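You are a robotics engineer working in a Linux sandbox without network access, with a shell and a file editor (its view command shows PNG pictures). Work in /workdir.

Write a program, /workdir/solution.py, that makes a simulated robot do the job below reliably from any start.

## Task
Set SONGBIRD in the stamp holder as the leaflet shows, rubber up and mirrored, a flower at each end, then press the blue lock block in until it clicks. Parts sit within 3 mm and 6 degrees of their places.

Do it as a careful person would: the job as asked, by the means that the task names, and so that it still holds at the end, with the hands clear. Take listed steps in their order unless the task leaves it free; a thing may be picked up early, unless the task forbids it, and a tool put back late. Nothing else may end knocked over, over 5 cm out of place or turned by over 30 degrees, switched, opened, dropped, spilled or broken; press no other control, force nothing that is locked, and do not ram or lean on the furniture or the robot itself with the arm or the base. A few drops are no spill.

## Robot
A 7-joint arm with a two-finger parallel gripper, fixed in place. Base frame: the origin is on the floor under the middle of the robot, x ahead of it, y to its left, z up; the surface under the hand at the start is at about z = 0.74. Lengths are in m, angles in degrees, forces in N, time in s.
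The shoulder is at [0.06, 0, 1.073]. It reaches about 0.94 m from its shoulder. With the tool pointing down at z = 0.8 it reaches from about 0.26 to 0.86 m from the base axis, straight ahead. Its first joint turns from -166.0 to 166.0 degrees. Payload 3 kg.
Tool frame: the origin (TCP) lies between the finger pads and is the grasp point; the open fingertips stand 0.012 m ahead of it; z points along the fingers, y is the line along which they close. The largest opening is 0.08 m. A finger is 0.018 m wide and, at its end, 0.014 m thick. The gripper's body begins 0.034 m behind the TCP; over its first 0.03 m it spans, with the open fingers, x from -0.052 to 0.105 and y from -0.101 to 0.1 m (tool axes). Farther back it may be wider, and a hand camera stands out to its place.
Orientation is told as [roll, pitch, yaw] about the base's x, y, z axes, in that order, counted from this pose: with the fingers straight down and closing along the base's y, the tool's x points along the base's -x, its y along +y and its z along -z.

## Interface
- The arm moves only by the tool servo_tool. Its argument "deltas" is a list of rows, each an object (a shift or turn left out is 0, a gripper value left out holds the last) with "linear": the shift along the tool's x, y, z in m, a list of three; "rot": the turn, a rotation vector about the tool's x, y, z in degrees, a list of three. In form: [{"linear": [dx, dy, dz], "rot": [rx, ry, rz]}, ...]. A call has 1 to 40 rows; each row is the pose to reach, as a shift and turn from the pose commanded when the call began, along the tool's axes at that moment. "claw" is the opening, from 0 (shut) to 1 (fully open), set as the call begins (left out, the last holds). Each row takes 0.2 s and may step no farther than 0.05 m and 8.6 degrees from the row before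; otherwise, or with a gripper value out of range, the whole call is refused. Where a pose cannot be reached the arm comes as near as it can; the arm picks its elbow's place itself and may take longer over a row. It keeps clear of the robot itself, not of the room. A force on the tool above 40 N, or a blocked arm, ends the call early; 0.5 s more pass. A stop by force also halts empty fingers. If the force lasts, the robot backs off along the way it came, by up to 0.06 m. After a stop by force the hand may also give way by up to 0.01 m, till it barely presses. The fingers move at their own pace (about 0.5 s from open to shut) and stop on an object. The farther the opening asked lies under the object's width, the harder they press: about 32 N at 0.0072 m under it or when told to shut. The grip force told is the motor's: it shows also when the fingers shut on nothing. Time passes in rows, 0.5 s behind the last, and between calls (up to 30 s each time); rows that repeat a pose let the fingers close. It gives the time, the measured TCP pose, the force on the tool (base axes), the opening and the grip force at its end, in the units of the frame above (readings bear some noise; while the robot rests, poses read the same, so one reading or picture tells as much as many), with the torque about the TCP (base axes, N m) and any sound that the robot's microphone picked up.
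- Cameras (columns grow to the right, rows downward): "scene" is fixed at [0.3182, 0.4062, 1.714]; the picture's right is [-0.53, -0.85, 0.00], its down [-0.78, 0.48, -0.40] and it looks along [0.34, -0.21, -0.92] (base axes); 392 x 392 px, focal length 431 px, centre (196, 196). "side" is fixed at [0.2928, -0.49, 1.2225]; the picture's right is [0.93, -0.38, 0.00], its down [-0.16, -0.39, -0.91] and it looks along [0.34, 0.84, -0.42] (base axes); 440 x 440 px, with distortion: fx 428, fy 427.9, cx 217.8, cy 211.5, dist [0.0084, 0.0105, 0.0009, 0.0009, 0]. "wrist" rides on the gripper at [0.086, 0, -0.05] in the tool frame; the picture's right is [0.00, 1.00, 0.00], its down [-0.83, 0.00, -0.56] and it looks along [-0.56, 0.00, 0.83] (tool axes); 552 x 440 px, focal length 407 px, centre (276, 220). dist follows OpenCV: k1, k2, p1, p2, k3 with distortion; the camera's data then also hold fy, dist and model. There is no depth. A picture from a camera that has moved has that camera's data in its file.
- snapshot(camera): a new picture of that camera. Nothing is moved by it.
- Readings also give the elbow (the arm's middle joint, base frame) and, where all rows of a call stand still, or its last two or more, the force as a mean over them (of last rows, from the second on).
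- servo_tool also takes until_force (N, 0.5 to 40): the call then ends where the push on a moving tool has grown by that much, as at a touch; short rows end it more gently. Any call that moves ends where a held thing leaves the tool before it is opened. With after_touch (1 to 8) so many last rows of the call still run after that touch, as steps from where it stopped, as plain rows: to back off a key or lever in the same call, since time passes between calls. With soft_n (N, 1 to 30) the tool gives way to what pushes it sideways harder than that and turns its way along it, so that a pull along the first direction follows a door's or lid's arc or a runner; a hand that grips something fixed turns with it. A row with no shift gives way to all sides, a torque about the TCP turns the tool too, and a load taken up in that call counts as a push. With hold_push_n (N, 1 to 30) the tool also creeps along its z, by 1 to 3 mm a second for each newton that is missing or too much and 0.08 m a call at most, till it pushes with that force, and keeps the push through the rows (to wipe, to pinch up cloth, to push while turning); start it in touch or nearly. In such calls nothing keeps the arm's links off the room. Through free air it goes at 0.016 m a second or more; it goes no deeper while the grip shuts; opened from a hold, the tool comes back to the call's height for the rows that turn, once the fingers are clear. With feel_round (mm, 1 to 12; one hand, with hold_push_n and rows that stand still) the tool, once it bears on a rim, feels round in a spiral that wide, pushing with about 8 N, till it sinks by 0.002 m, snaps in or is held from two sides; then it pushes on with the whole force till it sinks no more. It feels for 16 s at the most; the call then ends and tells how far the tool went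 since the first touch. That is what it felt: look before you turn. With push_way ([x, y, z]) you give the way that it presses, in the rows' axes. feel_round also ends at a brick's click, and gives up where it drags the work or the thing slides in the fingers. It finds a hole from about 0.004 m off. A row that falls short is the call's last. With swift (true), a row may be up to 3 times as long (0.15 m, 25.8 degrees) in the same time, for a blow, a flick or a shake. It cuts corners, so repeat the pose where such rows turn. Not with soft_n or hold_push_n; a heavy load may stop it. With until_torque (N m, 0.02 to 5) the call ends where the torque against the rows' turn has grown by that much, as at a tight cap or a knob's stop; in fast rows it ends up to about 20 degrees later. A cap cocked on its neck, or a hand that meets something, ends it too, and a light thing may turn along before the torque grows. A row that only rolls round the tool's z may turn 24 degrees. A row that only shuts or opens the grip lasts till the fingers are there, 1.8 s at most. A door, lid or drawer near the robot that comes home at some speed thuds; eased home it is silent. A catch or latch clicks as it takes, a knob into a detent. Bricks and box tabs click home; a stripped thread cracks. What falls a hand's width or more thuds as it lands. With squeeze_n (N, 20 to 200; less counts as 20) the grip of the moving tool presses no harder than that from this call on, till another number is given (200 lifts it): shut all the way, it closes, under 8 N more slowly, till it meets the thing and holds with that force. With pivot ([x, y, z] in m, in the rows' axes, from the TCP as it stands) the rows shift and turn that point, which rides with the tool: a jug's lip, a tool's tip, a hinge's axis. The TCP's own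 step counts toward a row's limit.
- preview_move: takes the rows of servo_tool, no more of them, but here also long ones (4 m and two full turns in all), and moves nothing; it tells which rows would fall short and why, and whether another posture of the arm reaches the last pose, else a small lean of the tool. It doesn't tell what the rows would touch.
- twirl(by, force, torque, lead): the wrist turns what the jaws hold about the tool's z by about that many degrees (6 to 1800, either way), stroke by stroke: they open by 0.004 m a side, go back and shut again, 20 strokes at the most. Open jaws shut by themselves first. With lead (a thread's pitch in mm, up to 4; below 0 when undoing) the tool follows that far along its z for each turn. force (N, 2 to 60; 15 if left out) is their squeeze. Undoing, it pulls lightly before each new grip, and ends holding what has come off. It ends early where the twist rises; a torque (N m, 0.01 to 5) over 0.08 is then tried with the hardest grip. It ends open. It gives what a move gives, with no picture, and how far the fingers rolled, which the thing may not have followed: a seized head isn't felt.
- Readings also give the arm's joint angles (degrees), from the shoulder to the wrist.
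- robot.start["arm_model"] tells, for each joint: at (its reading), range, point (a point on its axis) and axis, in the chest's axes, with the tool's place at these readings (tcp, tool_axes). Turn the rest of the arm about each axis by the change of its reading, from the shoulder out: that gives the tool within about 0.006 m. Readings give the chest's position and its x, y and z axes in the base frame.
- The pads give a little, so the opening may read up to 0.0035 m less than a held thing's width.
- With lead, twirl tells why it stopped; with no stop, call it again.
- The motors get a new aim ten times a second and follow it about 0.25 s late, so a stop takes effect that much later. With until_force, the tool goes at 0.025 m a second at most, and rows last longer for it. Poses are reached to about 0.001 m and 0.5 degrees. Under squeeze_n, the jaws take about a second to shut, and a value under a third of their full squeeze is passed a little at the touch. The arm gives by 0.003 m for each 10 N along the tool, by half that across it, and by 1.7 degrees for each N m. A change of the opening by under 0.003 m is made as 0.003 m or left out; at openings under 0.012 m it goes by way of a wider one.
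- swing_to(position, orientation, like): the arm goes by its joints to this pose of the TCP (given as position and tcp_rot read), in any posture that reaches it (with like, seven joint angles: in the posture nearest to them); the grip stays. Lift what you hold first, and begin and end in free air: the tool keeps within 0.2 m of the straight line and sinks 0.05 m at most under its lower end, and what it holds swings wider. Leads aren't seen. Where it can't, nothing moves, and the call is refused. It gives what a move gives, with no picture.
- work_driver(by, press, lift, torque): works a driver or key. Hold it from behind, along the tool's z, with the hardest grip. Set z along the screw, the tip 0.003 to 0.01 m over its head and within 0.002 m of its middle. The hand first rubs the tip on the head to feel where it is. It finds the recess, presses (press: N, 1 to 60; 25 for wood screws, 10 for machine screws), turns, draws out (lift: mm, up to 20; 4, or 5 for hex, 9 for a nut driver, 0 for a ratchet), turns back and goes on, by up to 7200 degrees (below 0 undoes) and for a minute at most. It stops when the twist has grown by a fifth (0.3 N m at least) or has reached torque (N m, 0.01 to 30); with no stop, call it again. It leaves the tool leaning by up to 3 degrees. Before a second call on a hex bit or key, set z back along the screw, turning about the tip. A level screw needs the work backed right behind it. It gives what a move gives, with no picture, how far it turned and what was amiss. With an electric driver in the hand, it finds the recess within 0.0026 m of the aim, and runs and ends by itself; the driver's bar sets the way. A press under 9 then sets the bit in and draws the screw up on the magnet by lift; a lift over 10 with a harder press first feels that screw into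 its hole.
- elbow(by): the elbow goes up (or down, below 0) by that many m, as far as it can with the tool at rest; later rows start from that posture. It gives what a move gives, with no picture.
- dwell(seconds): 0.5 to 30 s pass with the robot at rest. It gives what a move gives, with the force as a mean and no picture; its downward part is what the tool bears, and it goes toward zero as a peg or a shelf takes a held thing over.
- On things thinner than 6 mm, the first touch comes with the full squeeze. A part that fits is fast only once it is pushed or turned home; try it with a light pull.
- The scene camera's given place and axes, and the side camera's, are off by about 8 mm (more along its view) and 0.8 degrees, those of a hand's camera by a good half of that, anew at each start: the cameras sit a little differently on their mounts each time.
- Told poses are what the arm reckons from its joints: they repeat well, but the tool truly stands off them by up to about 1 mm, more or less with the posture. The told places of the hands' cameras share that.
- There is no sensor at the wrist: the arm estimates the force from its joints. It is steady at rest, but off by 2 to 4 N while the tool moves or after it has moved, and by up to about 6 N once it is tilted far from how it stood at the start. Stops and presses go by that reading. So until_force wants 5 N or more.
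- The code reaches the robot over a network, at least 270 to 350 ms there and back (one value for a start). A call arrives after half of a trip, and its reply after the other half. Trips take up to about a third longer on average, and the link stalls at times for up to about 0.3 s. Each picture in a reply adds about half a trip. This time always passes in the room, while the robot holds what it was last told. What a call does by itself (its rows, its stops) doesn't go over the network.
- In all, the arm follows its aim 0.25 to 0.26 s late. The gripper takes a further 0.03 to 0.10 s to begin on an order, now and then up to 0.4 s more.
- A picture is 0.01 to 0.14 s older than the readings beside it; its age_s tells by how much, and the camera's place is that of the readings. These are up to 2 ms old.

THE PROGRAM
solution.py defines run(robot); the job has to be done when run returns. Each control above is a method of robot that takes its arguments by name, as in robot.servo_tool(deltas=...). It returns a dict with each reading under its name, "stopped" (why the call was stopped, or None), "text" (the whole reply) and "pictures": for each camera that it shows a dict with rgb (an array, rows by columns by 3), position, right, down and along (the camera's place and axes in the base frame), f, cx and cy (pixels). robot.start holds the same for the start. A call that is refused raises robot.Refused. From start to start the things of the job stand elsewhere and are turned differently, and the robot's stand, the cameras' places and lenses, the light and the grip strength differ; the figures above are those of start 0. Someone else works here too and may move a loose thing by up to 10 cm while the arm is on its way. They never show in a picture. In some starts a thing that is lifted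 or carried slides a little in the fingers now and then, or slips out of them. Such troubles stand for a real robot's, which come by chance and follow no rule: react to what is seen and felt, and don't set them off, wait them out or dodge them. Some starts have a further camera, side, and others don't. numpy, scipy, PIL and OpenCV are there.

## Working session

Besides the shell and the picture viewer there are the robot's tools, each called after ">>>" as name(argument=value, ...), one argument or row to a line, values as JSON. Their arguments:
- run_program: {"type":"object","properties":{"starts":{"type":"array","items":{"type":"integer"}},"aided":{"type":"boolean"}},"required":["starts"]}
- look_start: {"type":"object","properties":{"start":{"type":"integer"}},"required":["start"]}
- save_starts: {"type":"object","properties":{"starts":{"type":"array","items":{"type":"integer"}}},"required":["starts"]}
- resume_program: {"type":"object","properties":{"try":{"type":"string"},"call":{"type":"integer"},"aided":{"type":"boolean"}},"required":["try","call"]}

Start 0 reads:
t: 0.0
position: [0.3675, 0.4231, 1.0076]
tcp_rot: [0.1, 0.0, -0.1]
force: [0.0, 0.0, 0.0]
ft_torque: [0.0, 0.0, 0.0]
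grip_width: 0.0799
grip_force: 0.0
joint angles: [53.6, 0.1, 0.4, 128.4, 0.0, 51.4, 54.1]
elbow: [0.1089, 0.0669, 1.389]
chest position: [-0.0002, 0.0001, 1.0731]
chest axes: [[1.0, 0.0, 0.0], [0.0, 1.0, 0.0], [0.0, 0.0, 1.0]]
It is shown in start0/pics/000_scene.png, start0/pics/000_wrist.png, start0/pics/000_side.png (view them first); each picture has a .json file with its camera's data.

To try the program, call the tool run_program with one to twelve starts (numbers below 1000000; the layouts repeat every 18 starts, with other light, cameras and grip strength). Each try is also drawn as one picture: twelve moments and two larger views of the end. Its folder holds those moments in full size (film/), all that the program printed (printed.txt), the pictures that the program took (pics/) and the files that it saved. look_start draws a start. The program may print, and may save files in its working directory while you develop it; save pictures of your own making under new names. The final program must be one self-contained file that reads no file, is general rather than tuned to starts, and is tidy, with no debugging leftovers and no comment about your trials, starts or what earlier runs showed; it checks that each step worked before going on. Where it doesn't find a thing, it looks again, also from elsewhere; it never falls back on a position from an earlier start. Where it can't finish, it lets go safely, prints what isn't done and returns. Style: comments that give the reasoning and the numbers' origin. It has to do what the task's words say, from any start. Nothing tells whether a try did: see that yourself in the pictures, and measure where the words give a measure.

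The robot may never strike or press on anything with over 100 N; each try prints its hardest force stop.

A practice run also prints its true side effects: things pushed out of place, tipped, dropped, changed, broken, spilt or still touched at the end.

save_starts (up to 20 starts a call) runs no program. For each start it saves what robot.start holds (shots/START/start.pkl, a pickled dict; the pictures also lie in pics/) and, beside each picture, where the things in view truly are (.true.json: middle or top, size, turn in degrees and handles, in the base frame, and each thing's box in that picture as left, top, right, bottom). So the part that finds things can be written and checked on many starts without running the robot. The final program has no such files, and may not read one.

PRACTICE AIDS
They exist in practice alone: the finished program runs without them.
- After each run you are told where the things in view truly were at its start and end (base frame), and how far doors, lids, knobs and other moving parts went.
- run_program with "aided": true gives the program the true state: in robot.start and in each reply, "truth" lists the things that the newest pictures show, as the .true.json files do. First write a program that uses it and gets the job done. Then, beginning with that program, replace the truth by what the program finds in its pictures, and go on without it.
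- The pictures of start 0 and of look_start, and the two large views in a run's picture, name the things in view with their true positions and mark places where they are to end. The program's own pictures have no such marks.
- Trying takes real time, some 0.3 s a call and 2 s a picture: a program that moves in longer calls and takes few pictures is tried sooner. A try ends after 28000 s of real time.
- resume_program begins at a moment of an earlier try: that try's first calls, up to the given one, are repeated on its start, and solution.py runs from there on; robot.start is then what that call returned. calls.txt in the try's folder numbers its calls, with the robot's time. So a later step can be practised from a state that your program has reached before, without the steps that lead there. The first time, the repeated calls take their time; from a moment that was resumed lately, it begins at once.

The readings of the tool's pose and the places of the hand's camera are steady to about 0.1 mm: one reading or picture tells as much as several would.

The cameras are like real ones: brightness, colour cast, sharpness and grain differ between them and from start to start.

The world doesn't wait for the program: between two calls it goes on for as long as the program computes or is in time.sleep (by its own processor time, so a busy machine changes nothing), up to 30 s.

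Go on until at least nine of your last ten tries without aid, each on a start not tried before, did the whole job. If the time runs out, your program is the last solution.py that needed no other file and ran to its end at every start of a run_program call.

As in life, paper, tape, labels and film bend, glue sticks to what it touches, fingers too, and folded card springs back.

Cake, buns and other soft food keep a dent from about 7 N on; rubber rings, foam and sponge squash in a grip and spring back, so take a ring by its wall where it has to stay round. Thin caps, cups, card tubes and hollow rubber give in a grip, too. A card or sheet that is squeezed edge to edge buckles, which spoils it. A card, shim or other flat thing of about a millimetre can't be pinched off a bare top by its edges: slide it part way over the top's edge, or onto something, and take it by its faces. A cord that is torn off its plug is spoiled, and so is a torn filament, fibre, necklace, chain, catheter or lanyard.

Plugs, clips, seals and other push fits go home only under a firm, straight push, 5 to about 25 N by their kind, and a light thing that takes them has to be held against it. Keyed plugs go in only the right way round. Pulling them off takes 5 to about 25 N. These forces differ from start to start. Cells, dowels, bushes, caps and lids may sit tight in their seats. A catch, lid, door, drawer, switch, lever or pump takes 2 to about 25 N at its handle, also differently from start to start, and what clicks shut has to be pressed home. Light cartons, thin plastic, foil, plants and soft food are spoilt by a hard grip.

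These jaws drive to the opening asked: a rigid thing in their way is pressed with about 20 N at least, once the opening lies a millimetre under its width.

```bash
cd /workdir; ls -laR . | head -50; cat start0/pics/*.json; nproc; free -g; python3 -c "import cv2, scipy, numpy; print(cv2.__version__, scipy.__version__, numpy.__version__)"
```

```text
.:
total 16
drwxr-xr-x  4 agent agent 4096 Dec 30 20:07 .
drwxr-xr-x 22 root  root  4096 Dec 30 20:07 ..
drwxr-xr-x  2 agent agent 4096 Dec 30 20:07 pics
drwxr-xr-x  3 agent agent 4096 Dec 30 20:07 start0

./pics:
total 8
drwxr-xr-x 2 agent agent 4096 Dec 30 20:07 .
drwxr-xr-x 4 agent agent 4096 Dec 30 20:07 ..

./start0:
total 12
drwxr-xr-x 3 agent agent 4096 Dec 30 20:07 .
drwxr-xr-x 4 agent agent 4096 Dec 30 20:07 ..
drwxr-xr-x 2 agent agent 4096 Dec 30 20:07 pics

./start0/pics:
total 908
drwxr-xr-x 2 agent agent   4096 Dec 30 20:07 .
drwxr-xr-x 3 agent agent   4096 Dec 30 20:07 ..
-rw-r--r-- 1 agent agent    197 Jan  1  1970 000_scene.json
-rw-r--r-- 1 agent agent 269286 Jan  1  1970 000_scene.png
-rw-r--r-- 1 agent agent    274 Jan  1  1970 000_side.json
-rw-r--r-- 1 agent agent 283973 Jan  1  1970 000_side.png
-rw-r--r-- 1 agent agent    195 Jan  1  1970 000_wrist.json
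-rw-r--r-- 1 agent agent 348717 Jan  1  1970 000_wrist.png
{"position": [0.3182, 0.4062, 1.714], "right": [-0.5283, -0.8491, 0.0], "down": [-0.7796, 0.485, -0.3961], "along": [0.3363, -0.2093, -0.9182], "f": 431.3, "cx": 196.0, "cy": 196.0, "age_s": 0.026}{"position": [0.2928, -0.49, 1.2225], "right": [0.9259, -0.3779, 0.0], "down": [-0.1577, -0.3865, -0.9087], "along": [0.3434, 0.8413, -0.4174], "f": 428.0, "cx": 217.8, "cy": 211.5, "fy": 427.9, "dist": [0.0084, 0.0105, 0.0009, 0.0009, 0], "model": "radial", "age_s": 0.044}{"position": [0.2813, 0.4232, 1.0577], "right": [0.0018, 1.0, 0.0018], "down": [0.8268, -0.0024, 0.5625], "along": [0.5625, 0.0005, -0.8268], "f": 407.4, "cx": 276.0, "cy": 220.0, "age_s": 0.051}2
               total        used        free      shared  buff/cache   available
Mem:               3           0           3           0           0           3
Swap:              0           0           0
4.12.0 1.16.1 2.3.5
```

View /workdir/start0/pics/000_scene.png

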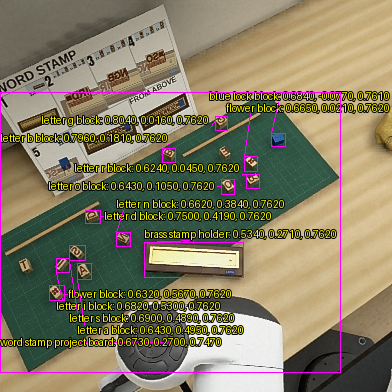

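View /workdir/start0/pics/000_wrist.png

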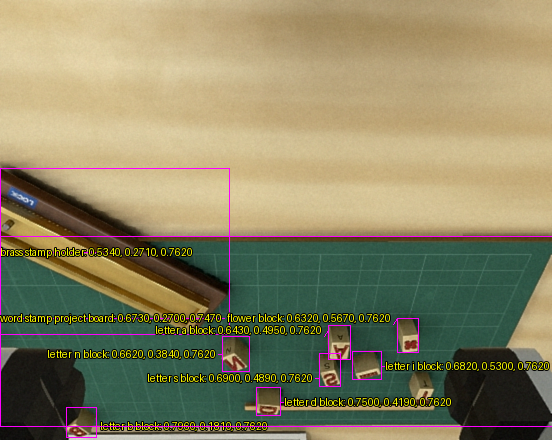

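View /workdir/start0/pics/000_side.png

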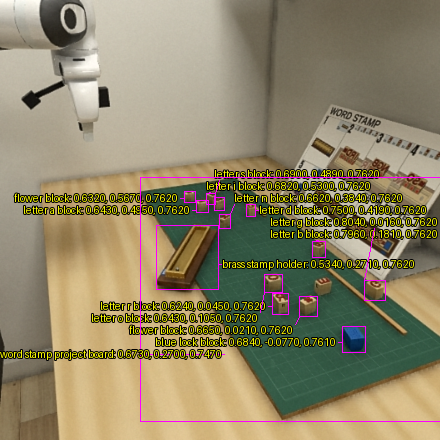

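>>> save_starts(
  starts=[0,1,2,3,4,5,6,7,8,9,10,11,12,13,14,15,16,17],
)

```text
shots/0: start.pkl, pics/000_scene.true.json, pics/000_wrist.true.json, pics/000_side.true.json
shots/1: start.pkl, pics/000_scene.true.json, pics/000_wrist.true.json, pics/000_side.true.json
shots/2: start.pkl, pics/000_scene.true.json, pics/000_wrist.true.json, pics/000_side.true.json
shots/3: start.pkl, pics/000_scene.true.json, pics/000_wrist.true.json, pics/000_side.true.json
shots/4: start.pkl, pics/000_scene.true.json, pics/000_wrist.true.json, pics/000_side.true.json
shots/5: start.pkl, pics/000_scene.true.json, pics/000_wrist.true.json, pics/000_side.true.json
shots/6: start.pkl, pics/000_scene.true.json, pics/000_wrist.true.json, pics/000_side.true.json
shots/7: start.pkl, pics/000_scene.true.json, pics/000_wrist.true.json, pics/000_side.true.json
shots/8: start.pkl, pics/000_scene.true.json, pics/000_wrist.true.json, pics/000_side.true.json
shots/9: start.pkl, pics/000_scene.true.json, pics/000_wrist.true.json, pics/000_side.true.json
shots/10: start.pkl, pics/000_scene.true.json, pics/000_wrist.true.json, pics/000_side.true.json
shots/11: start.pkl, pics/000_scene.true.json, pics/000_wrist.true.json, pics/000_side.true.json
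shots/12: start.pkl, pics/000_scene.true.json, pics/000_wrist.true.json, pics/000_side.true.json
shots/13: start.pkl, pics/000_scene.true.json, pics/000_wrist.true.json, pics/000_side.true.json
shots/14: start.pkl, pics/000_scene.true.json, pics/000_wrist.true.json, pics/000_side.true.json
shots/15: start.pkl, pics/000_scene.true.json, pics/000_wrist.true.json, pics/000_side.true.json
shots/16: start.pkl, pics/000_scene.true.json, pics/000_wrist.true.json, pics/000_side.true.json
shots/17: start.pkl, pics/000_scene.true.json, pics/000_wrist.true.json, pics/000_side.true.json
```

```bash
cd /workdir; ls -R shots/0; cat shots/0/pics/000_scene.true.json; echo; python3 -c "
import pickle
d=pickle.load(open('shots/0/start.pkl','rb'))
for k,v in d.items():
    if k=='pictures':
        for c,p in v.items(): print(c,{a:(b if a!='rgb' else b.shape) for a,b in p.items()})
    else: print(k,repr(v))
"
```

```text
shots/0:
pics
start.pkl

shots/0/pics:
000_scene.json
000_scene.png
000_scene.true.json
000_side.json
000_side.png
000_side.true.json
000_wrist.json
000_wrist.png
000_wrist.true.json
{"time_s": 0.0, "things": [{"name": "brass stamp holder", "centre": [0.534, 0.271, 0.762], "size": [0.224, 0.068, 0.028], "yaw": -125.0, "tilt": 2, "foot_top_z": [0.745, 0.779], "box": [144, 242, 243, 277]}, {"name": "flower block", "centre": [0.632, 0.567, 0.762], "size": [0.015, 0.026, 0.026], "yaw": 100.0, "tilt": 0, "foot_top_z": [0.749, 0.775], "box": [49, 285, 64, 300]}, {"name": "letter d block", "centre": [0.75, 0.419, 0.762], "size": [0.017, 0.026, 0.026], "yaw": 171.0, "tilt": 0, "foot_top_z": [0.749, 0.775], "box": [85, 210, 100, 223]}, {"name": "letter r block", "centre": [0.624, 0.045, 0.762], "size": [0.018, 0.026, 0.026], "yaw": -4.0, "tilt": 0, "foot_top_z": [0.749, 0.775],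 "box": [246, 174, 259, 188]}, {"name": "letter i block", "centre": [0.682, 0.53, 0.762], "size": [0.011, 0.026, 0.026], "yaw": 23.0, "tilt": 0, "foot_top_z": [0.749, 0.775], "box": [56, 258, 69, 272]}, {"name": "letter b block", "centre": [0.796, 0.181, 0.762], "size": [0.017, 0.026, 0.026], "yaw": 118.0, "tilt": 0, "foot_top_z": [0.749, 0.775], "box": [162, 148, 175, 162]}, {"name": "letter g block", "centre": [0.804, 0.016, 0.762], "size": [0.018, 0.026, 0.026], "yaw": -174.0, "tilt": 0, "foot_top_z": [0.749, 0.775], "box": [215, 116, 227, 130]}, {"name": "letter n block", "centre": [0.662, 0.384, 0.762], "size": [0.017, 0.026, 0.026], "yaw": -59.0, "tilt": 0, "foot_top_z": [0.749, 0.775], "box": [116, 232, 130, 246]}, {"name": "letter o block", "centre": [0.643, 0.105, 0.762], "size": [0.019, 0.026, 0.026], "yaw": -89.0, "tilt": 0, "foot_top_z": [0.749, 0.775], "box": [221, 179, 234, 194]}, {"name": "letter s block", "centre": [0.69, 0.489, 0.762], "size": [0.017, 0.026, 0.026], "yaw": -72.0, "tilt": 0, "foot_top_z": [0.749, 0.775], "box": [69, 245, 85, 260]}, {"name": "flower block", "centre": [0.665, 0.021, 0.762], "size": [0.015, 0.026, 0.026], "yaw": -79.0, "tilt": 0, "foot_top_z": [0.749, 0.775], "box": [244, 156, 257, 171]}, {"name": "blue lock block", "centre": [0.684, -0.077, 0.761], "size": [0.022, 0.026, 0.024], "yaw": -13.0, "tilt": 0, "foot_top_z": [0.749, 0.773], "box": [271, 133, 285, 146]}, {"name": "letter a block", "centre": [0.643, 0.495, 0.762], "size": [0.018, 0.026, 0.026], "yaw": -90.0, "tilt": 0, "foot_top_z": [0.749, 0.775], "box": [77, 263, 91, 279]}, {"name": "word stamp project board", "centre": [0.673, 0.27, 0.747], "size": [0.84, 0.31, 0.015], "yaw": -90.0, "tilt": 0, "foot_top_z": [0.74, 0.755], "box": [0, 92, 340, 372]}]}
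stopped None
text 't: 0.0\nposition: [0.3675, 0.4231, 1.0076]\ntcp_rot: [0.1, 0.0, -0.1]\nforce: [0.0, 0.0, 0.0]\nft_torque: [0.0, 0.0, 0.0]\ngrip_width: 0.0799\ngrip_force: 0.0\njoint angles: [53.6, 0.1, 0.4, 128.4, 0.0, 51.4, 54.1]\nelbow: [0.1089, 0.0669, 1.389]\nchest position: [-0.0002, 0.0001, 1.0731]\nchest axes: [[1.0, 0.0, 0.0], [0.0, 1.0, 0.0], [0.0, 0.0, 1.0]]'
t 0.0
position [0.3675, 0.4231, 1.0076]
tcp_rot [0.1, 0.0, -0.1]
force [0.0, 0.0, 0.0]
ft_torque [0.0, 0.0, 0.0]
grip_width 0.0799
grip_force 0.0
joint angles [53.6, 0.1, 0.4, 128.4, 0.0, 51.4, 54.1]
elbow [0.1089, 0.0669, 1.389]
chest position [-0.0002, 0.0001, 1.0731]
chest axes [[1.0, 0.0, 0.0], [0.0, 1.0, 0.0], [0.0, 0.0, 1.0]]
scene {'position': array([0.3182, 0.4062, 1.714 ]), 'right': array([-0.5283, -0.8491,  0.    ]), 'down': array([-0.7796,  0.485 , -0.3961]), 'along': array([ 0.3363, -0.2093, -0.9182]), 'f': 431.3, 'cx': 196.0, 'cy': 196.0, 'age_s': 0.026, 'rgb': (392, 392, 3)}
wrist {'position': array([0.2813, 0.4232, 1.0577]), 'right': array([0.0018, 1.    , 0.0018]), 'down': array([ 0.8268, -0.0024,  0.5625]), 'along': array([ 5.625e-01,  5.000e-04, -8.268e-01]), 'f': 407.4, 'cx': 276.0, 'cy': 220.0, 'age_s': 0.051, 'rgb': (440, 552, 3)}
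side {'position': array([ 0.2928, -0.49  ,  1.2225]), 'right': array([ 0.9259, -0.3779,  0.    ]), 'down': array([-0.1577, -0.3865, -0.9087]), 'along': array([ 0.3434,  0.8413, -0.4174]), 'f': 428.0, 'cx': 217.8, 'cy': 211.5, 'fy': 427.9, 'dist': array([0.0084, 0.0105, 0.0009, 0.0009, 0.    ]), 'model': 'radial', 'age_s': 0.044, 'rgb': (440, 440, 3)}
arm_model {'at': [53.6, 0.07, 0.38, 128.44, 0.03, 51.44, 54.08], 'range': [[-164.0, 164.0], [-99.0, 99.0], [-164.0, 164.0], [6.0, 174.0], [-164.0, 164.0], [-33.0, 179.0], [-209.0, 119.0]], 'point': [[0.06, 0.0, 0.0], [0.06, 0.0, 0.0], [0.0602, 0.0003, 0.316], [0.1087, 0.067, 0.3159], [0.3156, 0.3516, 0.1414], [0.3156, 0.3516, 0.1414], [0.3674, 0.4229, 0.0345]], 'axis': [[0.0, 0.0, 1.0], [-0.8049, 0.5934, 0.0], [0.0007, 0.001, 1.0], [-0.8088, 0.588, 0.0], [0.4601, 0.633, -0.6226], [-0.8087, 0.5882, 0.0004], [0.0003, 0.001, -1.0]], 'slides': [False, False, False, False, False, False, False], 'tcp': [0.3675, 0.423, -0.0655], 'tool_axes': [[-1.0, 0.0019, -0.0003], [0.0019, 1.0, 0.001], [0.0003, 0.001, -1.0]]}
```

```bash
cd /workdir; mkdir -p v; python3 -c "
import pickle,cv2,numpy as np
for s in (0,):
    d=pickle.load(open(f'shots/{s}/start.pkl','rb'))
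    for c,p in d['pictures'].items():
        cv2.imwrite(f'v/s{s}_{c}.png',cv2.resize(p['rgb'][...,::-1],None,fx=3,fy=3,interpolation=cv2.INTER_CUBIC))
ims=[]
for s in range(18):
    d=pickle.load(open(f'shots/{s}/start.pkl','rb'))
    print(s,d['position'],d['tcp_rot'],{c:(p['rgb'].shape,p['f'],p.get('dist')) for c,p in d['pictures'].items()}, d['pictures']['scene']['position'],d['chest position'])
    ims.append(cv2.resize(d['pictures']['scene']['rgb'][...,::-1],(392,392)))
cv2.imwrite('v/scenes_a.png',np.vstack([np.hstack(ims[i:i+3]) for i in (0,3,6)]))
cv2.imwrite('v/scenes_b.png',np.vstack([np.hstack(ims[i:i+3]) for i in (9,12,15)]))
"
```

```text
0 [0.3675, 0.4231, 1.0076] [0.1, 0.0, -0.1] {'scene': ((392, 392, 3), 431.3, None), 'wrist': ((440, 552, 3), 407.4, None), 'side': ((440, 440, 3), 428.0, array([0.0084, 0.0105, 0.0009, 0.0009, 0.    ]))} [0.3182 0.4062 1.714 ] [-0.0002, 0.0001, 1.0731]
1 [0.4097, 0.2648, 1.0861] [0.0, 0.0, 0.0] {'scene': ((392, 392, 3), 410.8, None), 'wrist': ((440, 552, 3), 407.4, None), 'side': ((440, 440, 3), 472.1, array([0.0084, 0.0105, 0.0009, 0.0009, 0.    ]))} [0.5016 0.1077 1.8112] [-0.0, -0.0001, 1.073]
2 [0.1743, 0.4436, 1.012] [0.0, 0.0, 0.0] {'scene': ((392, 392, 3), 479.9, None), 'wrist': ((440, 552, 3), 407.4, None), 'side': ((440, 440, 3), 469.5, array([0.0084, 0.0105, 0.0009, 0.0009, 0.    ]))} [0.3189 0.1717 1.7555] [0.0001, -0.0001, 1.073]
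3 [0.4733, -0.1609, 1.0449] [0.0, -0.1, -0.1] {'scene': ((392, 392, 3), 470.8, None), 'wrist': ((440, 552, 3), 407.4, None), 'side': ((440, 440, 3), 605.7, array([0.0084, 0.0105, 0.0009, 0.0009, 0.    ]))} [0.4138 0.1392 1.776 ] [-0.0002, -0.0, 1.0731]
4 [0.479, 0.0048, 1.0498] [0.0, 0.0, 0.0] {'scene': ((392, 392, 3), 457.2, None), 'wrist': ((440, 552, 3), 407.4, None), 'side': ((440, 440, 3), 605.7, array([0.0084, 0.0105, 0.0009, 0.0009, 0.    ]))} [0.3374 0.1743 1.7463] [0.0001, -0.0001, 1.073]
5 [0.1988, 0.4699, 1.0747] [0.0, 0.0, 0.0] {'scene': ((392, 392, 3), 455.0, None), 'wrist': ((440, 552, 3), 407.4, None), 'side': ((440, 440, 3), 605.7, array([0.0084, 0.0105, 0.0009, 0.0009, 0.    ]))} [0.2864 0.3281 1.743 ] [-0.0, 0.0001, 1.0729]
6 [0.3889, 0.2281, 1.0819] [0.3, 0.1, -0.1] {'scene': ((392, 392, 3), 479.1, None), 'wrist': ((440, 552, 3), 407.4, None), 'side': ((440, 440, 3), 605.7, array([0.0084, 0.0105, 0.0009, 0.0009, 0.    ]))} [0.3429 0.2005 1.7746] [-0.0, -0.0001, 1.073]
7 [0.5125, 0.2251, 0.9947] [0.0, 0.0, 0.0] {'scene': ((392, 392, 3), 538.5, None), 'wrist': ((440, 552, 3), 407.4, None), 'side': ((440, 440, 3), 605.7, array([0.0084, 0.0105, 0.0009, 0.0009, 0.    ]))} [0.2655 0.4263 2.0864] [0.0, -0.0001, 1.0729]
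8 [0.3584, 0.3269, 1.0872] [0.0, 0.0, 0.0] {'scene': ((392, 392, 3), 478.8, None), 'wrist': ((440, 552, 3), 407.4, None), 'side': ((440, 440, 3), 444.2, array([0.0084, 0.0105, 0.0009, 0.0009, 0.    ]))} [0.3239 0.0775 1.7526] [0.0001, 0.0002, 1.073]
9 [0.3685, 0.1737, 1.1017] [0.1, 0.0, -0.1] {'scene': ((392, 392, 3), 451.0, None), 'wrist': ((440, 552, 3), 407.4, None), 'side': ((440, 440, 3), 506.4, array([0.0084, 0.0105, 0.0009, 0.0009, 0.    ]))} [ 0.3188 -0.0228  1.7654] [-0.0001, 0.0, 1.0729]
10 [0.3864, 0.2932, 1.0961] [0.1, 0.0, -0.1] {'scene': ((392, 392, 3), 538.5, None), 'wrist': ((440, 552, 3), 407.4, None), 'side': ((440, 440, 3), 605.7, array([0.0084, 0.0105, 0.0009, 0.0009, 0.    ]))} [0.232  0.3103 2.0785] [-0.0, -0.0, 1.073]
11 [0.4111, 0.2575, 1.0767] [0.0, 0.0, 0.0] {'scene': ((392, 392, 3), 429.9, None), 'wrist': ((440, 552, 3), 407.4, None), 'side': ((440, 440, 3), 605.7, array([0.0084, 0.0105, 0.0009, 0.0009, 0.    ]))} [0.4237 0.5214 1.7218] [0.0002, -0.0001, 1.0728]
12 [0.3915, 0.2359, 1.064] [0.0, 0.0, 0.0] {'scene': ((392, 392, 3), 420.3, None), 'wrist': ((440, 552, 3), 407.4, None), 'side': ((440, 440, 3), 605.7, array([0.0084, 0.0105, 0.0009, 0.0009, 0.    ]))} [0.3634 0.2804 1.7877] [-0.0002, 0.0, 1.073]
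13 [0.3319, 0.4504, 1.0617] [0.0, 0.0, 0.0] {'scene': ((392, 392, 3), 411.5, None), 'wrist': ((440, 552, 3), 407.4, None), 'side': ((440, 440, 3), 605.7, array([0.0084, 0.0105, 0.0009, 0.0009, 0.    ]))} [0.4765 0.4957 1.8076] [-0.0, -0.0, 1.0732]
14 [0.3715, 0.0679, 1.0965] [0.1, -0.1, 0.2] {'scene': ((392, 392, 3), 448.6, None), 'wrist': ((440, 552, 3), 407.4, None), 'side': ((440, 440, 3), 605.7, array([0.0084, 0.0105, 0.0009, 0.0009, 0.    ]))} [ 0.3968 -0.1392  1.7664] [0.0, -0.0, 1.073]
15 [0.3896, -0.1802, 1.0378] [0.0, 0.1, 0.1] {'scene': ((392, 392, 3), 435.4, None), 'wrist': ((440, 552, 3), 407.4, None), 'side': ((440, 440, 3), 605.7, array([0.0084, 0.0105, 0.0009, 0.0009, 0.    ]))} [0.3889 0.1477 1.7172] [-0.0001, 0.0002, 1.0731]
16 [0.3236, 0.4569, 1.081] [0.0, 0.0, 0.0] {'scene': ((392, 392, 3), 421.7, None), 'wrist': ((440, 552, 3), 407.4, None), 'side': ((440, 440, 3), 465.5, array([0.0084, 0.0105, 0.0009, 0.0009, 0.    ]))} [0.3772 0.2756 1.7464] [0.0001, -0.0002, 1.073]
17 [0.3775, -0.2212, 1.0361] [0.0, 0.0, 0.0] {'scene': ((392, 392, 3), 445.6, None), 'wrist': ((440, 552, 3), 407.4, None), 'side': ((440, 440, 3), 605.7, array([0.0084, 0.0105, 0.0009, 0.0009, 0.    ]))} [0.4332 0.1666 1.7849] [0.0, -0.0001, 1.073]
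```

View /workdir/v/s0_scene.png

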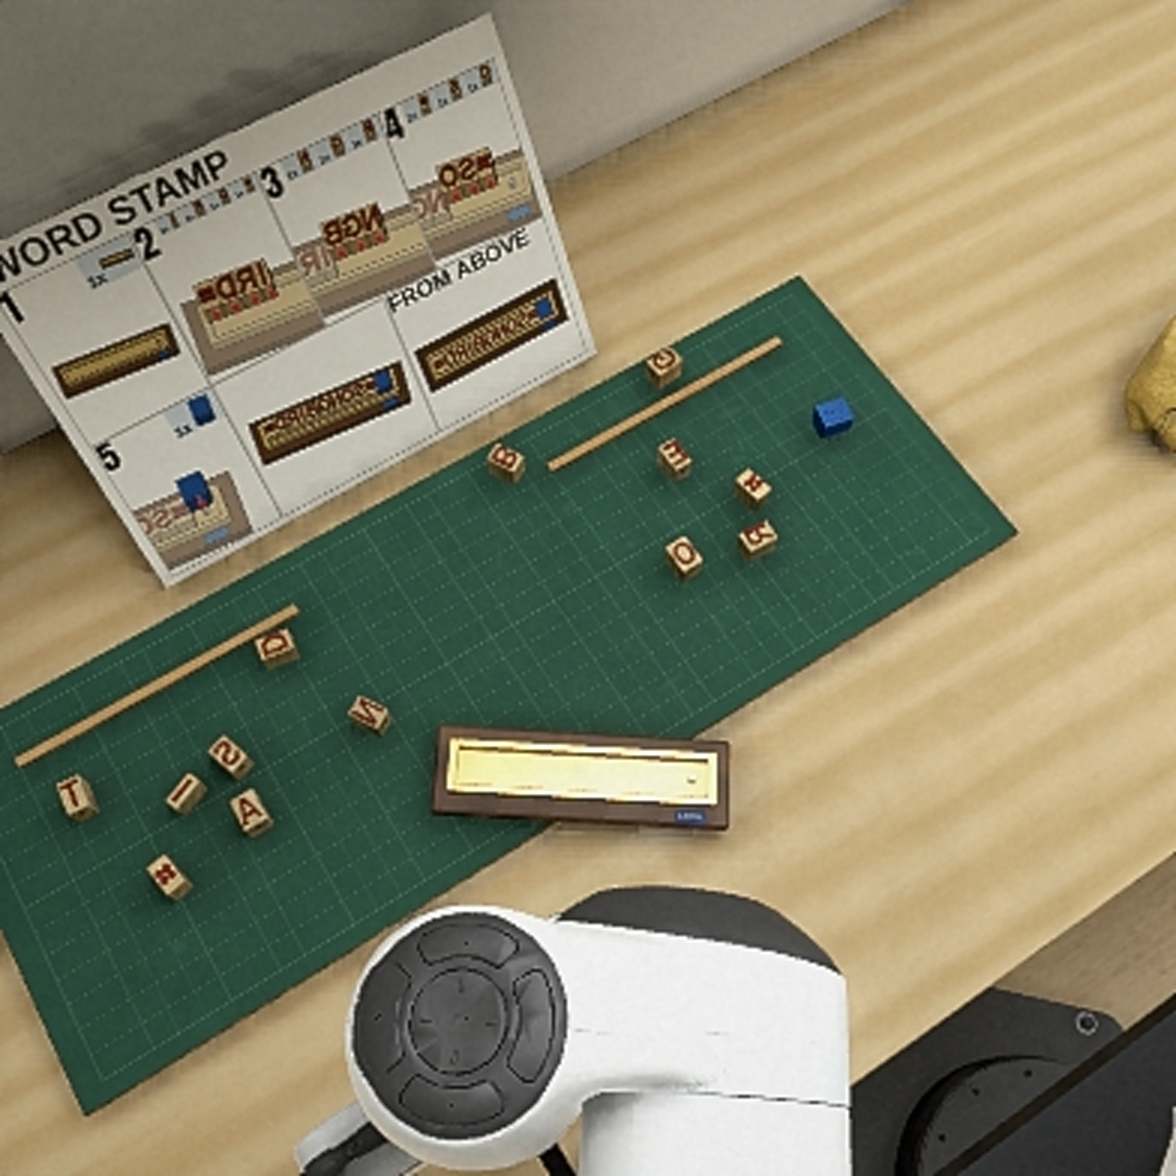

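View /workdir/v/scenes_a.png

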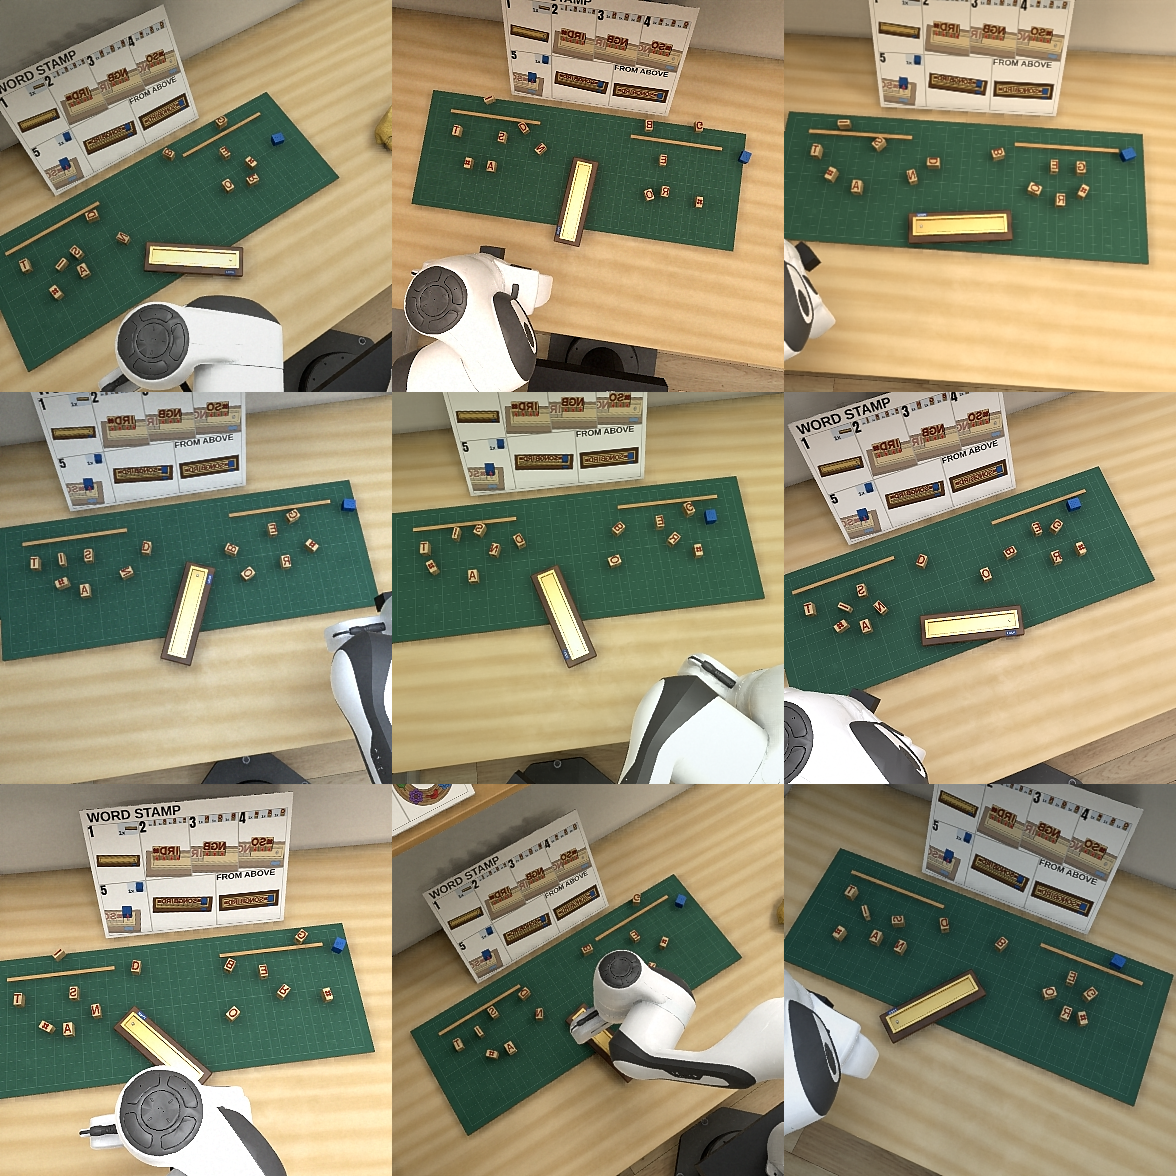

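View /workdir/v/scenes_b.png

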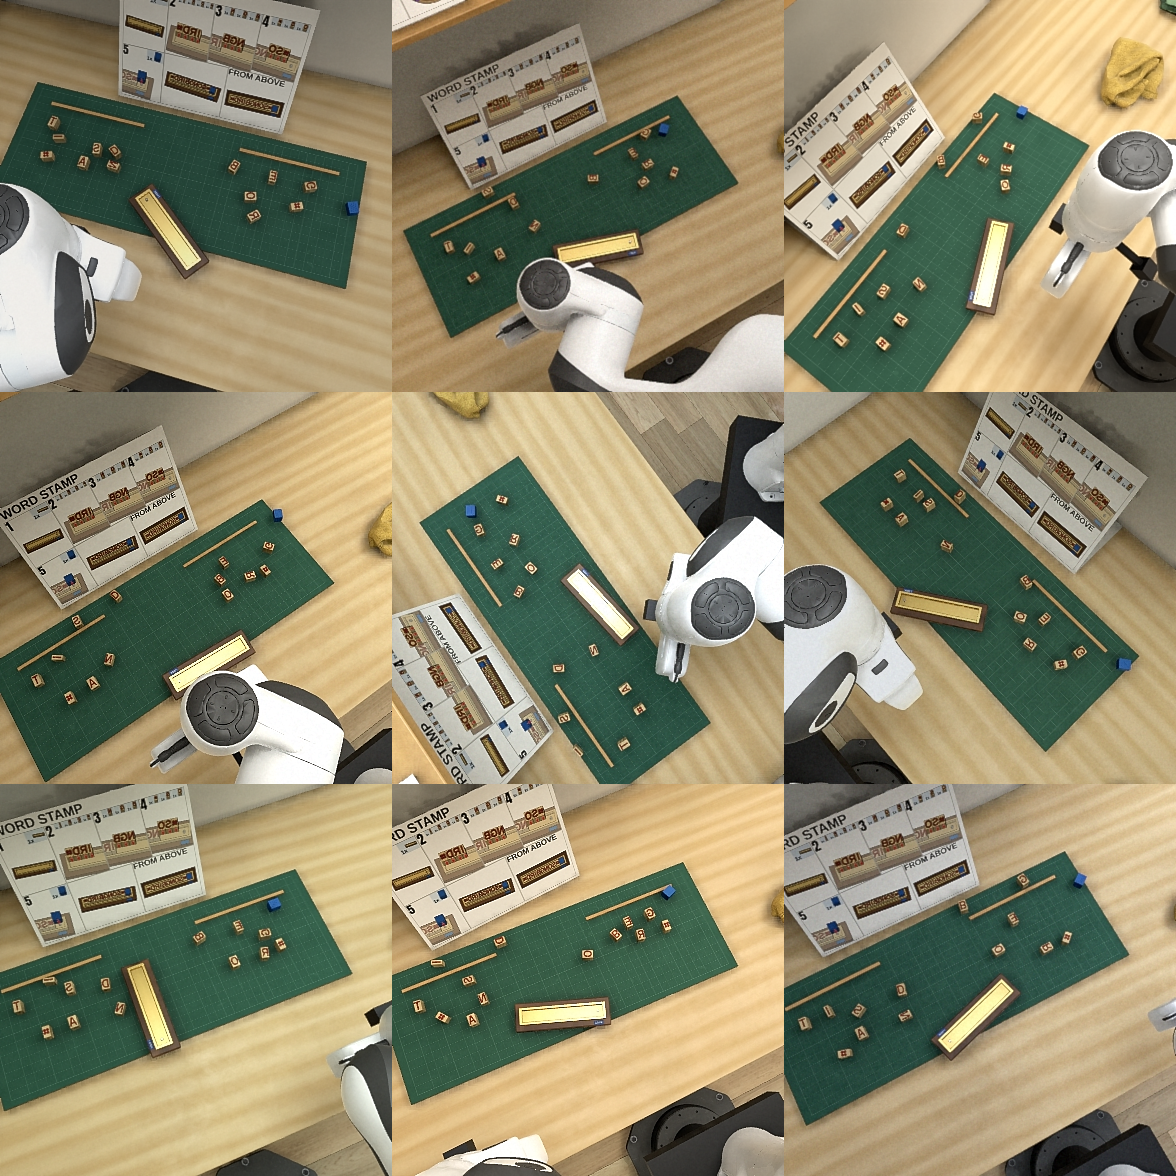

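```bash
cd /workdir; python3 -c "
import json
for s in range(18):
    T={}
    for c in ('scene','wrist','side'):
        for t in json.load(open(f'shots/{s}/pics/000_{c}.true.json'))['things']:
            T[(t['name'],tuple(t['centre']))]=t
    print('start',s)
    for k in sorted(T):
        t=T[k]; print('   ',t['name'],t['centre'],t['size'],t['yaw'],t['tilt'],t['foot_top_z'],{a:b for a,b in t.items() if a not in ('name','centre','size','yaw','tilt','foot_top_z','box')})
" > v/truths.txt; head -70 v/truths.txt; grep holder v/truths.txt; grep board v/truths.txt
```

```text
start 0
    blue lock block [0.684, -0.077, 0.761] [0.022, 0.026, 0.024] -13.0 0 [0.749, 0.773] {}
    brass stamp holder [0.534, 0.271, 0.762] [0.224, 0.068, 0.028] -125.0 2 [0.745, 0.779] {}
    flower block [0.632, 0.567, 0.762] [0.015, 0.026, 0.026] 100.0 0 [0.749, 0.775] {}
    flower block [0.665, 0.021, 0.762] [0.015, 0.026, 0.026] -79.0 0 [0.749, 0.775] {}
    letter a block [0.643, 0.495, 0.762] [0.018, 0.026, 0.026] -90.0 0 [0.749, 0.775] {}
    letter b block [0.796, 0.181, 0.762] [0.017, 0.026, 0.026] 118.0 0 [0.749, 0.775] {}
    letter d block [0.75, 0.419, 0.762] [0.017, 0.026, 0.026] 171.0 0 [0.749, 0.775] {}
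    letter g block [0.804, 0.016, 0.762] [0.018, 0.026, 0.026] -174.0 0 [0.749, 0.775] {}
    letter i block [0.682, 0.53, 0.762] [0.011, 0.026, 0.026] 23.0 0 [0.749, 0.775] {}
    letter n block [0.662, 0.384, 0.762] [0.017, 0.026, 0.026] -59.0 0 [0.749, 0.775] {}
    letter o block [0.643, 0.105, 0.762] [0.019, 0.026, 0.026] -89.0 0 [0.749, 0.775] {}
    letter r block [0.624, 0.045, 0.762] [0.018, 0.026, 0.026] -4.0 0 [0.749, 0.775] {}
    letter s block [0.69, 0.489, 0.762] [0.017, 0.026, 0.026] -72.0 0 [0.749, 0.775] {}
    word stamp project board [0.673, 0.27, 0.747] [0.84, 0.31, 0.015] -90.0 0 [0.74, 0.755] {}
start 1
    blue lock block [0.762, -0.247, 0.761] [0.022, 0.026, 0.024] 74.0 0 [0.749, 0.773] {}
    brass stamp holder [0.586, 0.165, 0.762] [0.224, 0.068, 0.028] 176.0 1 [0.747, 0.777] {}
    flower block [0.629, -0.144, 0.762] [0.015, 0.026, 0.026] 89.0 0 [0.749, 0.775] {}
    flower block [0.643, 0.455, 0.762] [0.015, 0.026, 0.026] -93.0 0 [0.749, 0.775] {}
    letter a block [0.643, 0.395, 0.762] [0.018, 0.026, 0.026] -90.0 0 [0.749, 0.775] {}
    letter b block [0.809, 0.008, 0.762] [0.017, 0.026, 0.026] -81.0 0 [0.749, 0.775] {}
    letter d block [0.756, 0.329, 0.762] [0.017, 0.026, 0.026] 133.0 0 [0.749, 0.775] {}
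    letter g block [0.825, -0.12, 0.762] [0.018, 0.026, 0.026] 99.0 0 [0.749, 0.775] {}
    letter i block [0.819, 0.431, 0.762] [0.011, 0.026, 0.026] 31.0 0 [0.749, 0.775] {}
    letter n block [0.707, 0.276, 0.762] [0.017, 0.026, 0.026] 53.0 0 [0.749, 0.775] {}
    letter o block [0.629, -0.016, 0.762] [0.019, 0.026, 0.026] -63.0 0 [0.749, 0.775] {}
    letter r block [0.643, -0.055, 0.762] [0.018, 0.026, 0.026] -91.0 0 [0.749, 0.775] {}
    letter s block [0.723, 0.38, 0.762] [0.017, 0.026, 0.026] -94.0 0 [0.749, 0.775] {}
    word stamp project board [0.673, 0.17, 0.747] [0.84, 0.31, 0.015] -90.0 0 [0.74, 0.755] {}
start 2
    blue lock block [0.86, 0.278, 0.761] [0.022, 0.026, 0.024] -110.0 0 [0.749, 0.773] {}
    brass stamp holder [0.463, 0.403, 0.763] [0.224, 0.068, 0.028] 141.0 0 [0.749, 0.777] {}
    flower block [0.324, 0.683, 0.762] [0.015, 0.026, 0.026] 115.0 0 [0.749, 0.775] {}
    flower block [0.719, 0.283, 0.762] [0.015, 0.026, 0.026] -71.0 0 [0.749, 0.775] {}
    letter a block [0.349, 0.621, 0.762] [0.018, 0.026, 0.026] -45.0 0 [0.749, 0.775] {}
    letter b block [0.638, 0.475, 0.762] [0.017, 0.026, 0.026] 65.0 0 [0.749, 0.775] {}
    letter d block [0.514, 0.554, 0.762] [0.017, 0.026, 0.026] 48.0 0 [0.749, 0.775] {}
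    letter g block [0.755, 0.326, 0.762] [0.018, 0.026, 0.026] -43.0 0 [0.749, 0.775] {}
    letter i block [0.421, 0.766, 0.762] [0.011, 0.026, 0.026] -128.0 0 [0.749, 0.775] {}
    letter n block [0.457, 0.56, 0.762] [0.017, 0.026, 0.026] -25.0 0 [0.749, 0.775] {}
    letter o block [0.642, 0.357, 0.762] [0.019, 0.026, 0.026] 23.0 0 [0.749, 0.775] {}
    letter r block [0.667, 0.301, 0.762] [0.018, 0.026, 0.026] -46.0 0 [0.749, 0.775] {}
    letter s block [0.451, 0.673, 0.762] [0.017, 0.026, 0.026] 96.0 0 [0.749, 0.775] {}
    letter t block [0.332, 0.752, 0.762] [0.017, 0.026, 0.026] -49.0 0 [0.749, 0.775] {}
    word stamp project board [0.529, 0.482, 0.747] [0.84, 0.31, 0.015] -45.0 0 [0.74, 0.755] {}
start 3
    blue lock block [0.807, -0.277, 0.761] [0.022, 0.026, 0.024] -15.0 0 [0.749, 0.773] {}
    brass stamp holder [0.613, 0.127, 0.762] [0.224, 0.068, 0.028] -23.0 1 [0.747, 0.778] {}
    flower block [0.718, 0.394, 0.762] [0.015, 0.026, 0.026] -166.0 0 [0.749, 0.775] {}
    flower block [0.722, -0.17, 0.762] [0.015, 0.026, 0.026] -50.0 0 [0.749, 0.775] {}
    letter b block [0.74, 0.01, 0.762] [0.017, 0.026, 0.026] 147.0 0 [0.749, 0.775] {}
    letter d block [0.772, 0.199, 0.762] [0.017, 0.026, 0.026] 73.0 0 [0.749, 0.775] {}
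    letter e block [0.773, -0.09, 0.762] [0.016, 0.026, 0.026] -89.0 0 [0.749, 0.775] {}
    letter g block [0.799, -0.142, 0.762] [0.018, 0.026, 0.026] -158.0 0 [0.749, 0.775] {}
    letter i block [0.773, 0.39, 0.762] [0.011, 0.026, 0.026] -87.0 0 [0.749, 0.775] {}
    letter n block [0.721, 0.25, 0.762] [0.017, 0.026, 0.026] 18.0 0 [0.749, 0.775] {}
    letter o block [0.678, -0.016, 0.762] [0.019, 0.026, 0.026] 31.0 0 [0.749, 0.775] {}
    letter r block [0.693, -0.105, 0.762] [0.018, 0.026, 0.026] -91.0 0 [0.749, 0.775] {}
    letter s block [0.773, 0.33, 0.762] [0.017, 0.026, 0.026] -94.0 0 [0.749, 0.775] {}
start 4
    blue lock block [0.871, 0.214, 0.761] [0.022, 0.026, 0.024] -45.0 0 [0.749, 0.773] {}
    brass stamp holder [0.478, 0.34, 0.762] [0.224, 0.068, 0.028] -119.0 1 [0.746, 0.778] {}
    flower block [0.384, 0.639, 0.762] [0.015, 0.026, 0.026] -21.0 0 [0.749, 0.775] {}
    flower block [0.783, 0.19, 0.762] [0.015, 0.026, 0.026] -43.0 0 [0.749, 0.775] {}
    letter b block [0.715, 0.365, 0.762] [0.017, 0.026, 0.026] 82.0 0 [0.749, 0.775] {}
    letter d block [0.552, 0.526, 0.762] [0.017, 0.026, 0.026] -21.0 0 [0.749, 0.775] {}
    letter g block [0.856, 0.265, 0.762] [0.018, 0.026, 0.026] 152.0 0 [0.749, 0.775] {}
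    letter i block [0.477, 0.651, 0.762] [0.011, 0.026, 0.026] -62.0 0 [0.749, 0.775] {}
    letter n block [0.501, 0.555, 0.762] [0.017, 0.026, 0.026] -66.0 0 [0.749, 0.775] {}
    brass stamp holder [0.534, 0.271, 0.762] [0.224, 0.068, 0.028] -125.0 2 [0.745, 0.779] {}
    brass stamp holder [0.586, 0.165, 0.762] [0.224, 0.068, 0.028] 176.0 1 [0.747, 0.777] {}
    brass stamp holder [0.463, 0.403, 0.763] [0.224, 0.068, 0.028] 141.0 0 [0.749, 0.777] {}
    brass stamp holder [0.613, 0.127, 0.762] [0.224, 0.068, 0.028] -23.0 1 [0.747, 0.778] {}
    brass stamp holder [0.478, 0.34, 0.762] [0.224, 0.068, 0.028] -119.0 1 [0.746, 0.778] {}
    brass stamp holder [0.45, 0.419, 0.763] [0.224, 0.068, 0.028] -59.0 0 [0.749, 0.777] {}
    brass stamp holder [0.567, 0.25, 0.763] [0.224, 0.068, 0.028] 43.0 0 [0.749, 0.777] {}
    brass stamp holder [0.526, 0.237, 0.762] [0.224, 0.068, 0.028] 11.0 1 [0.746, 0.778] {}
    brass stamp holder [0.551, 0.263, 0.762] [0.224, 0.068, 0.028] 142.0 1 [0.746, 0.778] {}
    brass stamp holder [0.541, 0.109, 0.762] [0.224, 0.068, 0.028] 51.0 2 [0.746, 0.779] {}
    brass stamp holder [0.536, 0.122, 0.763] [0.224, 0.068, 0.028] -107.0 0 [0.749, 0.777] {}
    brass stamp holder [0.552, 0.277, 0.763] [0.224, 0.068, 0.028] 112.0 0 [0.749, 0.777] {}
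    brass stamp holder [0.52, 0.146, 0.762] [0.224, 0.068, 0.028] 87.0 4 [0.745, 0.779] {}
    brass stamp holder [0.446, 0.433, 0.763] [0.224, 0.068, 0.028] -38.0 0 [0.749, 0.777] {}
    brass stamp holder [0.548, 0.158, 0.763] [0.224, 0.068, 0.028] 124.0 0 [0.749, 0.777] {}
    brass stamp holder [0.666, 0.125, 0.763] [0.224, 0.068, 0.028] 179.0 0 [0.749, 0.777] {}
    brass stamp holder [0.541, 0.244, 0.763] [0.224, 0.068, 0.028] -111.0 0 [0.749, 0.777] {}
    brass stamp holder [0.557, 0.097, 0.763] [0.224, 0.068, 0.028] 106.0 0 [0.749, 0.777] {}
    word stamp project board [0.673, 0.27, 0.747] [0.84, 0.31, 0.015] -90.0 0 [0.74, 0.755] {}
    word stamp project board [0.673, 0.17, 0.747] [0.84, 0.31, 0.015] -90.0 0 [0.74, 0.755] {}
    word stamp project board [0.529, 0.482, 0.747] [0.84, 0.31, 0.015] -45.0 0 [0.74, 0.755] {}
    word stamp project board [0.666, 0.22, 0.747] [0.84, 0.31, 0.015] -89.0 0 [0.74, 0.755] {}
    word stamp project board [0.673, 0.22, 0.747] [0.84, 0.31, 0.015] -90.0 0 [0.74, 0.755] {}
    word stamp project board [0.673, 0.27, 0.747] [0.84, 0.31, 0.015] -90.0 0 [0.74, 0.755] {}
    word stamp project board [0.665, 0.175, 0.747] [0.84, 0.31, 0.015] -89.0 0 [0.74, 0.755] {}
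    word stamp project board [0.532, 0.49, 0.747] [0.84, 0.31, 0.015] -45.0 0 [0.74, 0.755] {}
```

>>> look_start(
  start=2,
)

```text
t: 0.0
position: [0.1743, 0.4436, 1.012]
tcp_rot: [0.0, 0.0, 0.0]
force: [0.0, 0.0, 0.0]
ft_torque: [0.0, 0.0, 0.0]
grip_width: 0.08
grip_force: 0.0
joint angles: [74.7, -11.0, 0.8, 140.3, 0.2, 50.7, 75.4]
elbow: [0.064, 0.021, 1.399]
chest position: [0.0001, -0.0001, 1.073]
chest axes: [[1.0, 0.0, 0.0], [0.0, 1.0, 0.0], [0.0, 0.0, 1.0]]
pictures: runs/002_start2/pics/000_scene.png, runs/002_start2/pics/000_wrist.png, runs/002_start2/pics/000_side.png
```

View /workdir/runs/002_start2/pics/000_scene.png

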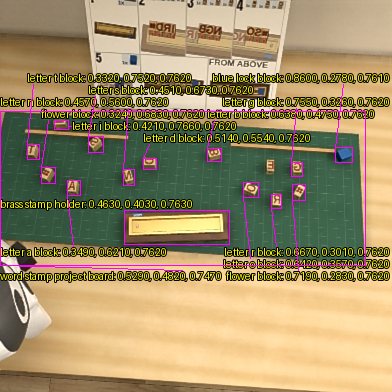

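```bash
cd /workdir; ls -R runs; python3 -c "
import pickle,cv2,numpy as np
ims=[]
for s in range(18):
    d=pickle.load(open(f'shots/{s}/start.pkl','rb'))
    ims.append(d['pictures']['side']['rgb'][...,::-1])
cv2.imwrite('v/sides_a.png',np.vstack([np.hstack(ims[i:i+3]) for i in (0,3,6)]))
ims=[]
for s in range(18):
    d=pickle.load(open(f'shots/{s}/start.pkl','rb'))
    ims.append(d['pictures']['wrist']['rgb'][...,::-1])
cv2.imwrite('v/wrists_a.png',np.vstack([np.hstack(ims[i:i+3]) for i in (0,3,6)]))
"
```

```text
runs:
002_start2

runs/002_start2:
pics

runs/002_start2/pics:
000_scene.json
000_scene.png
000_side.json
000_side.png
000_wrist.json
000_wrist.png
```

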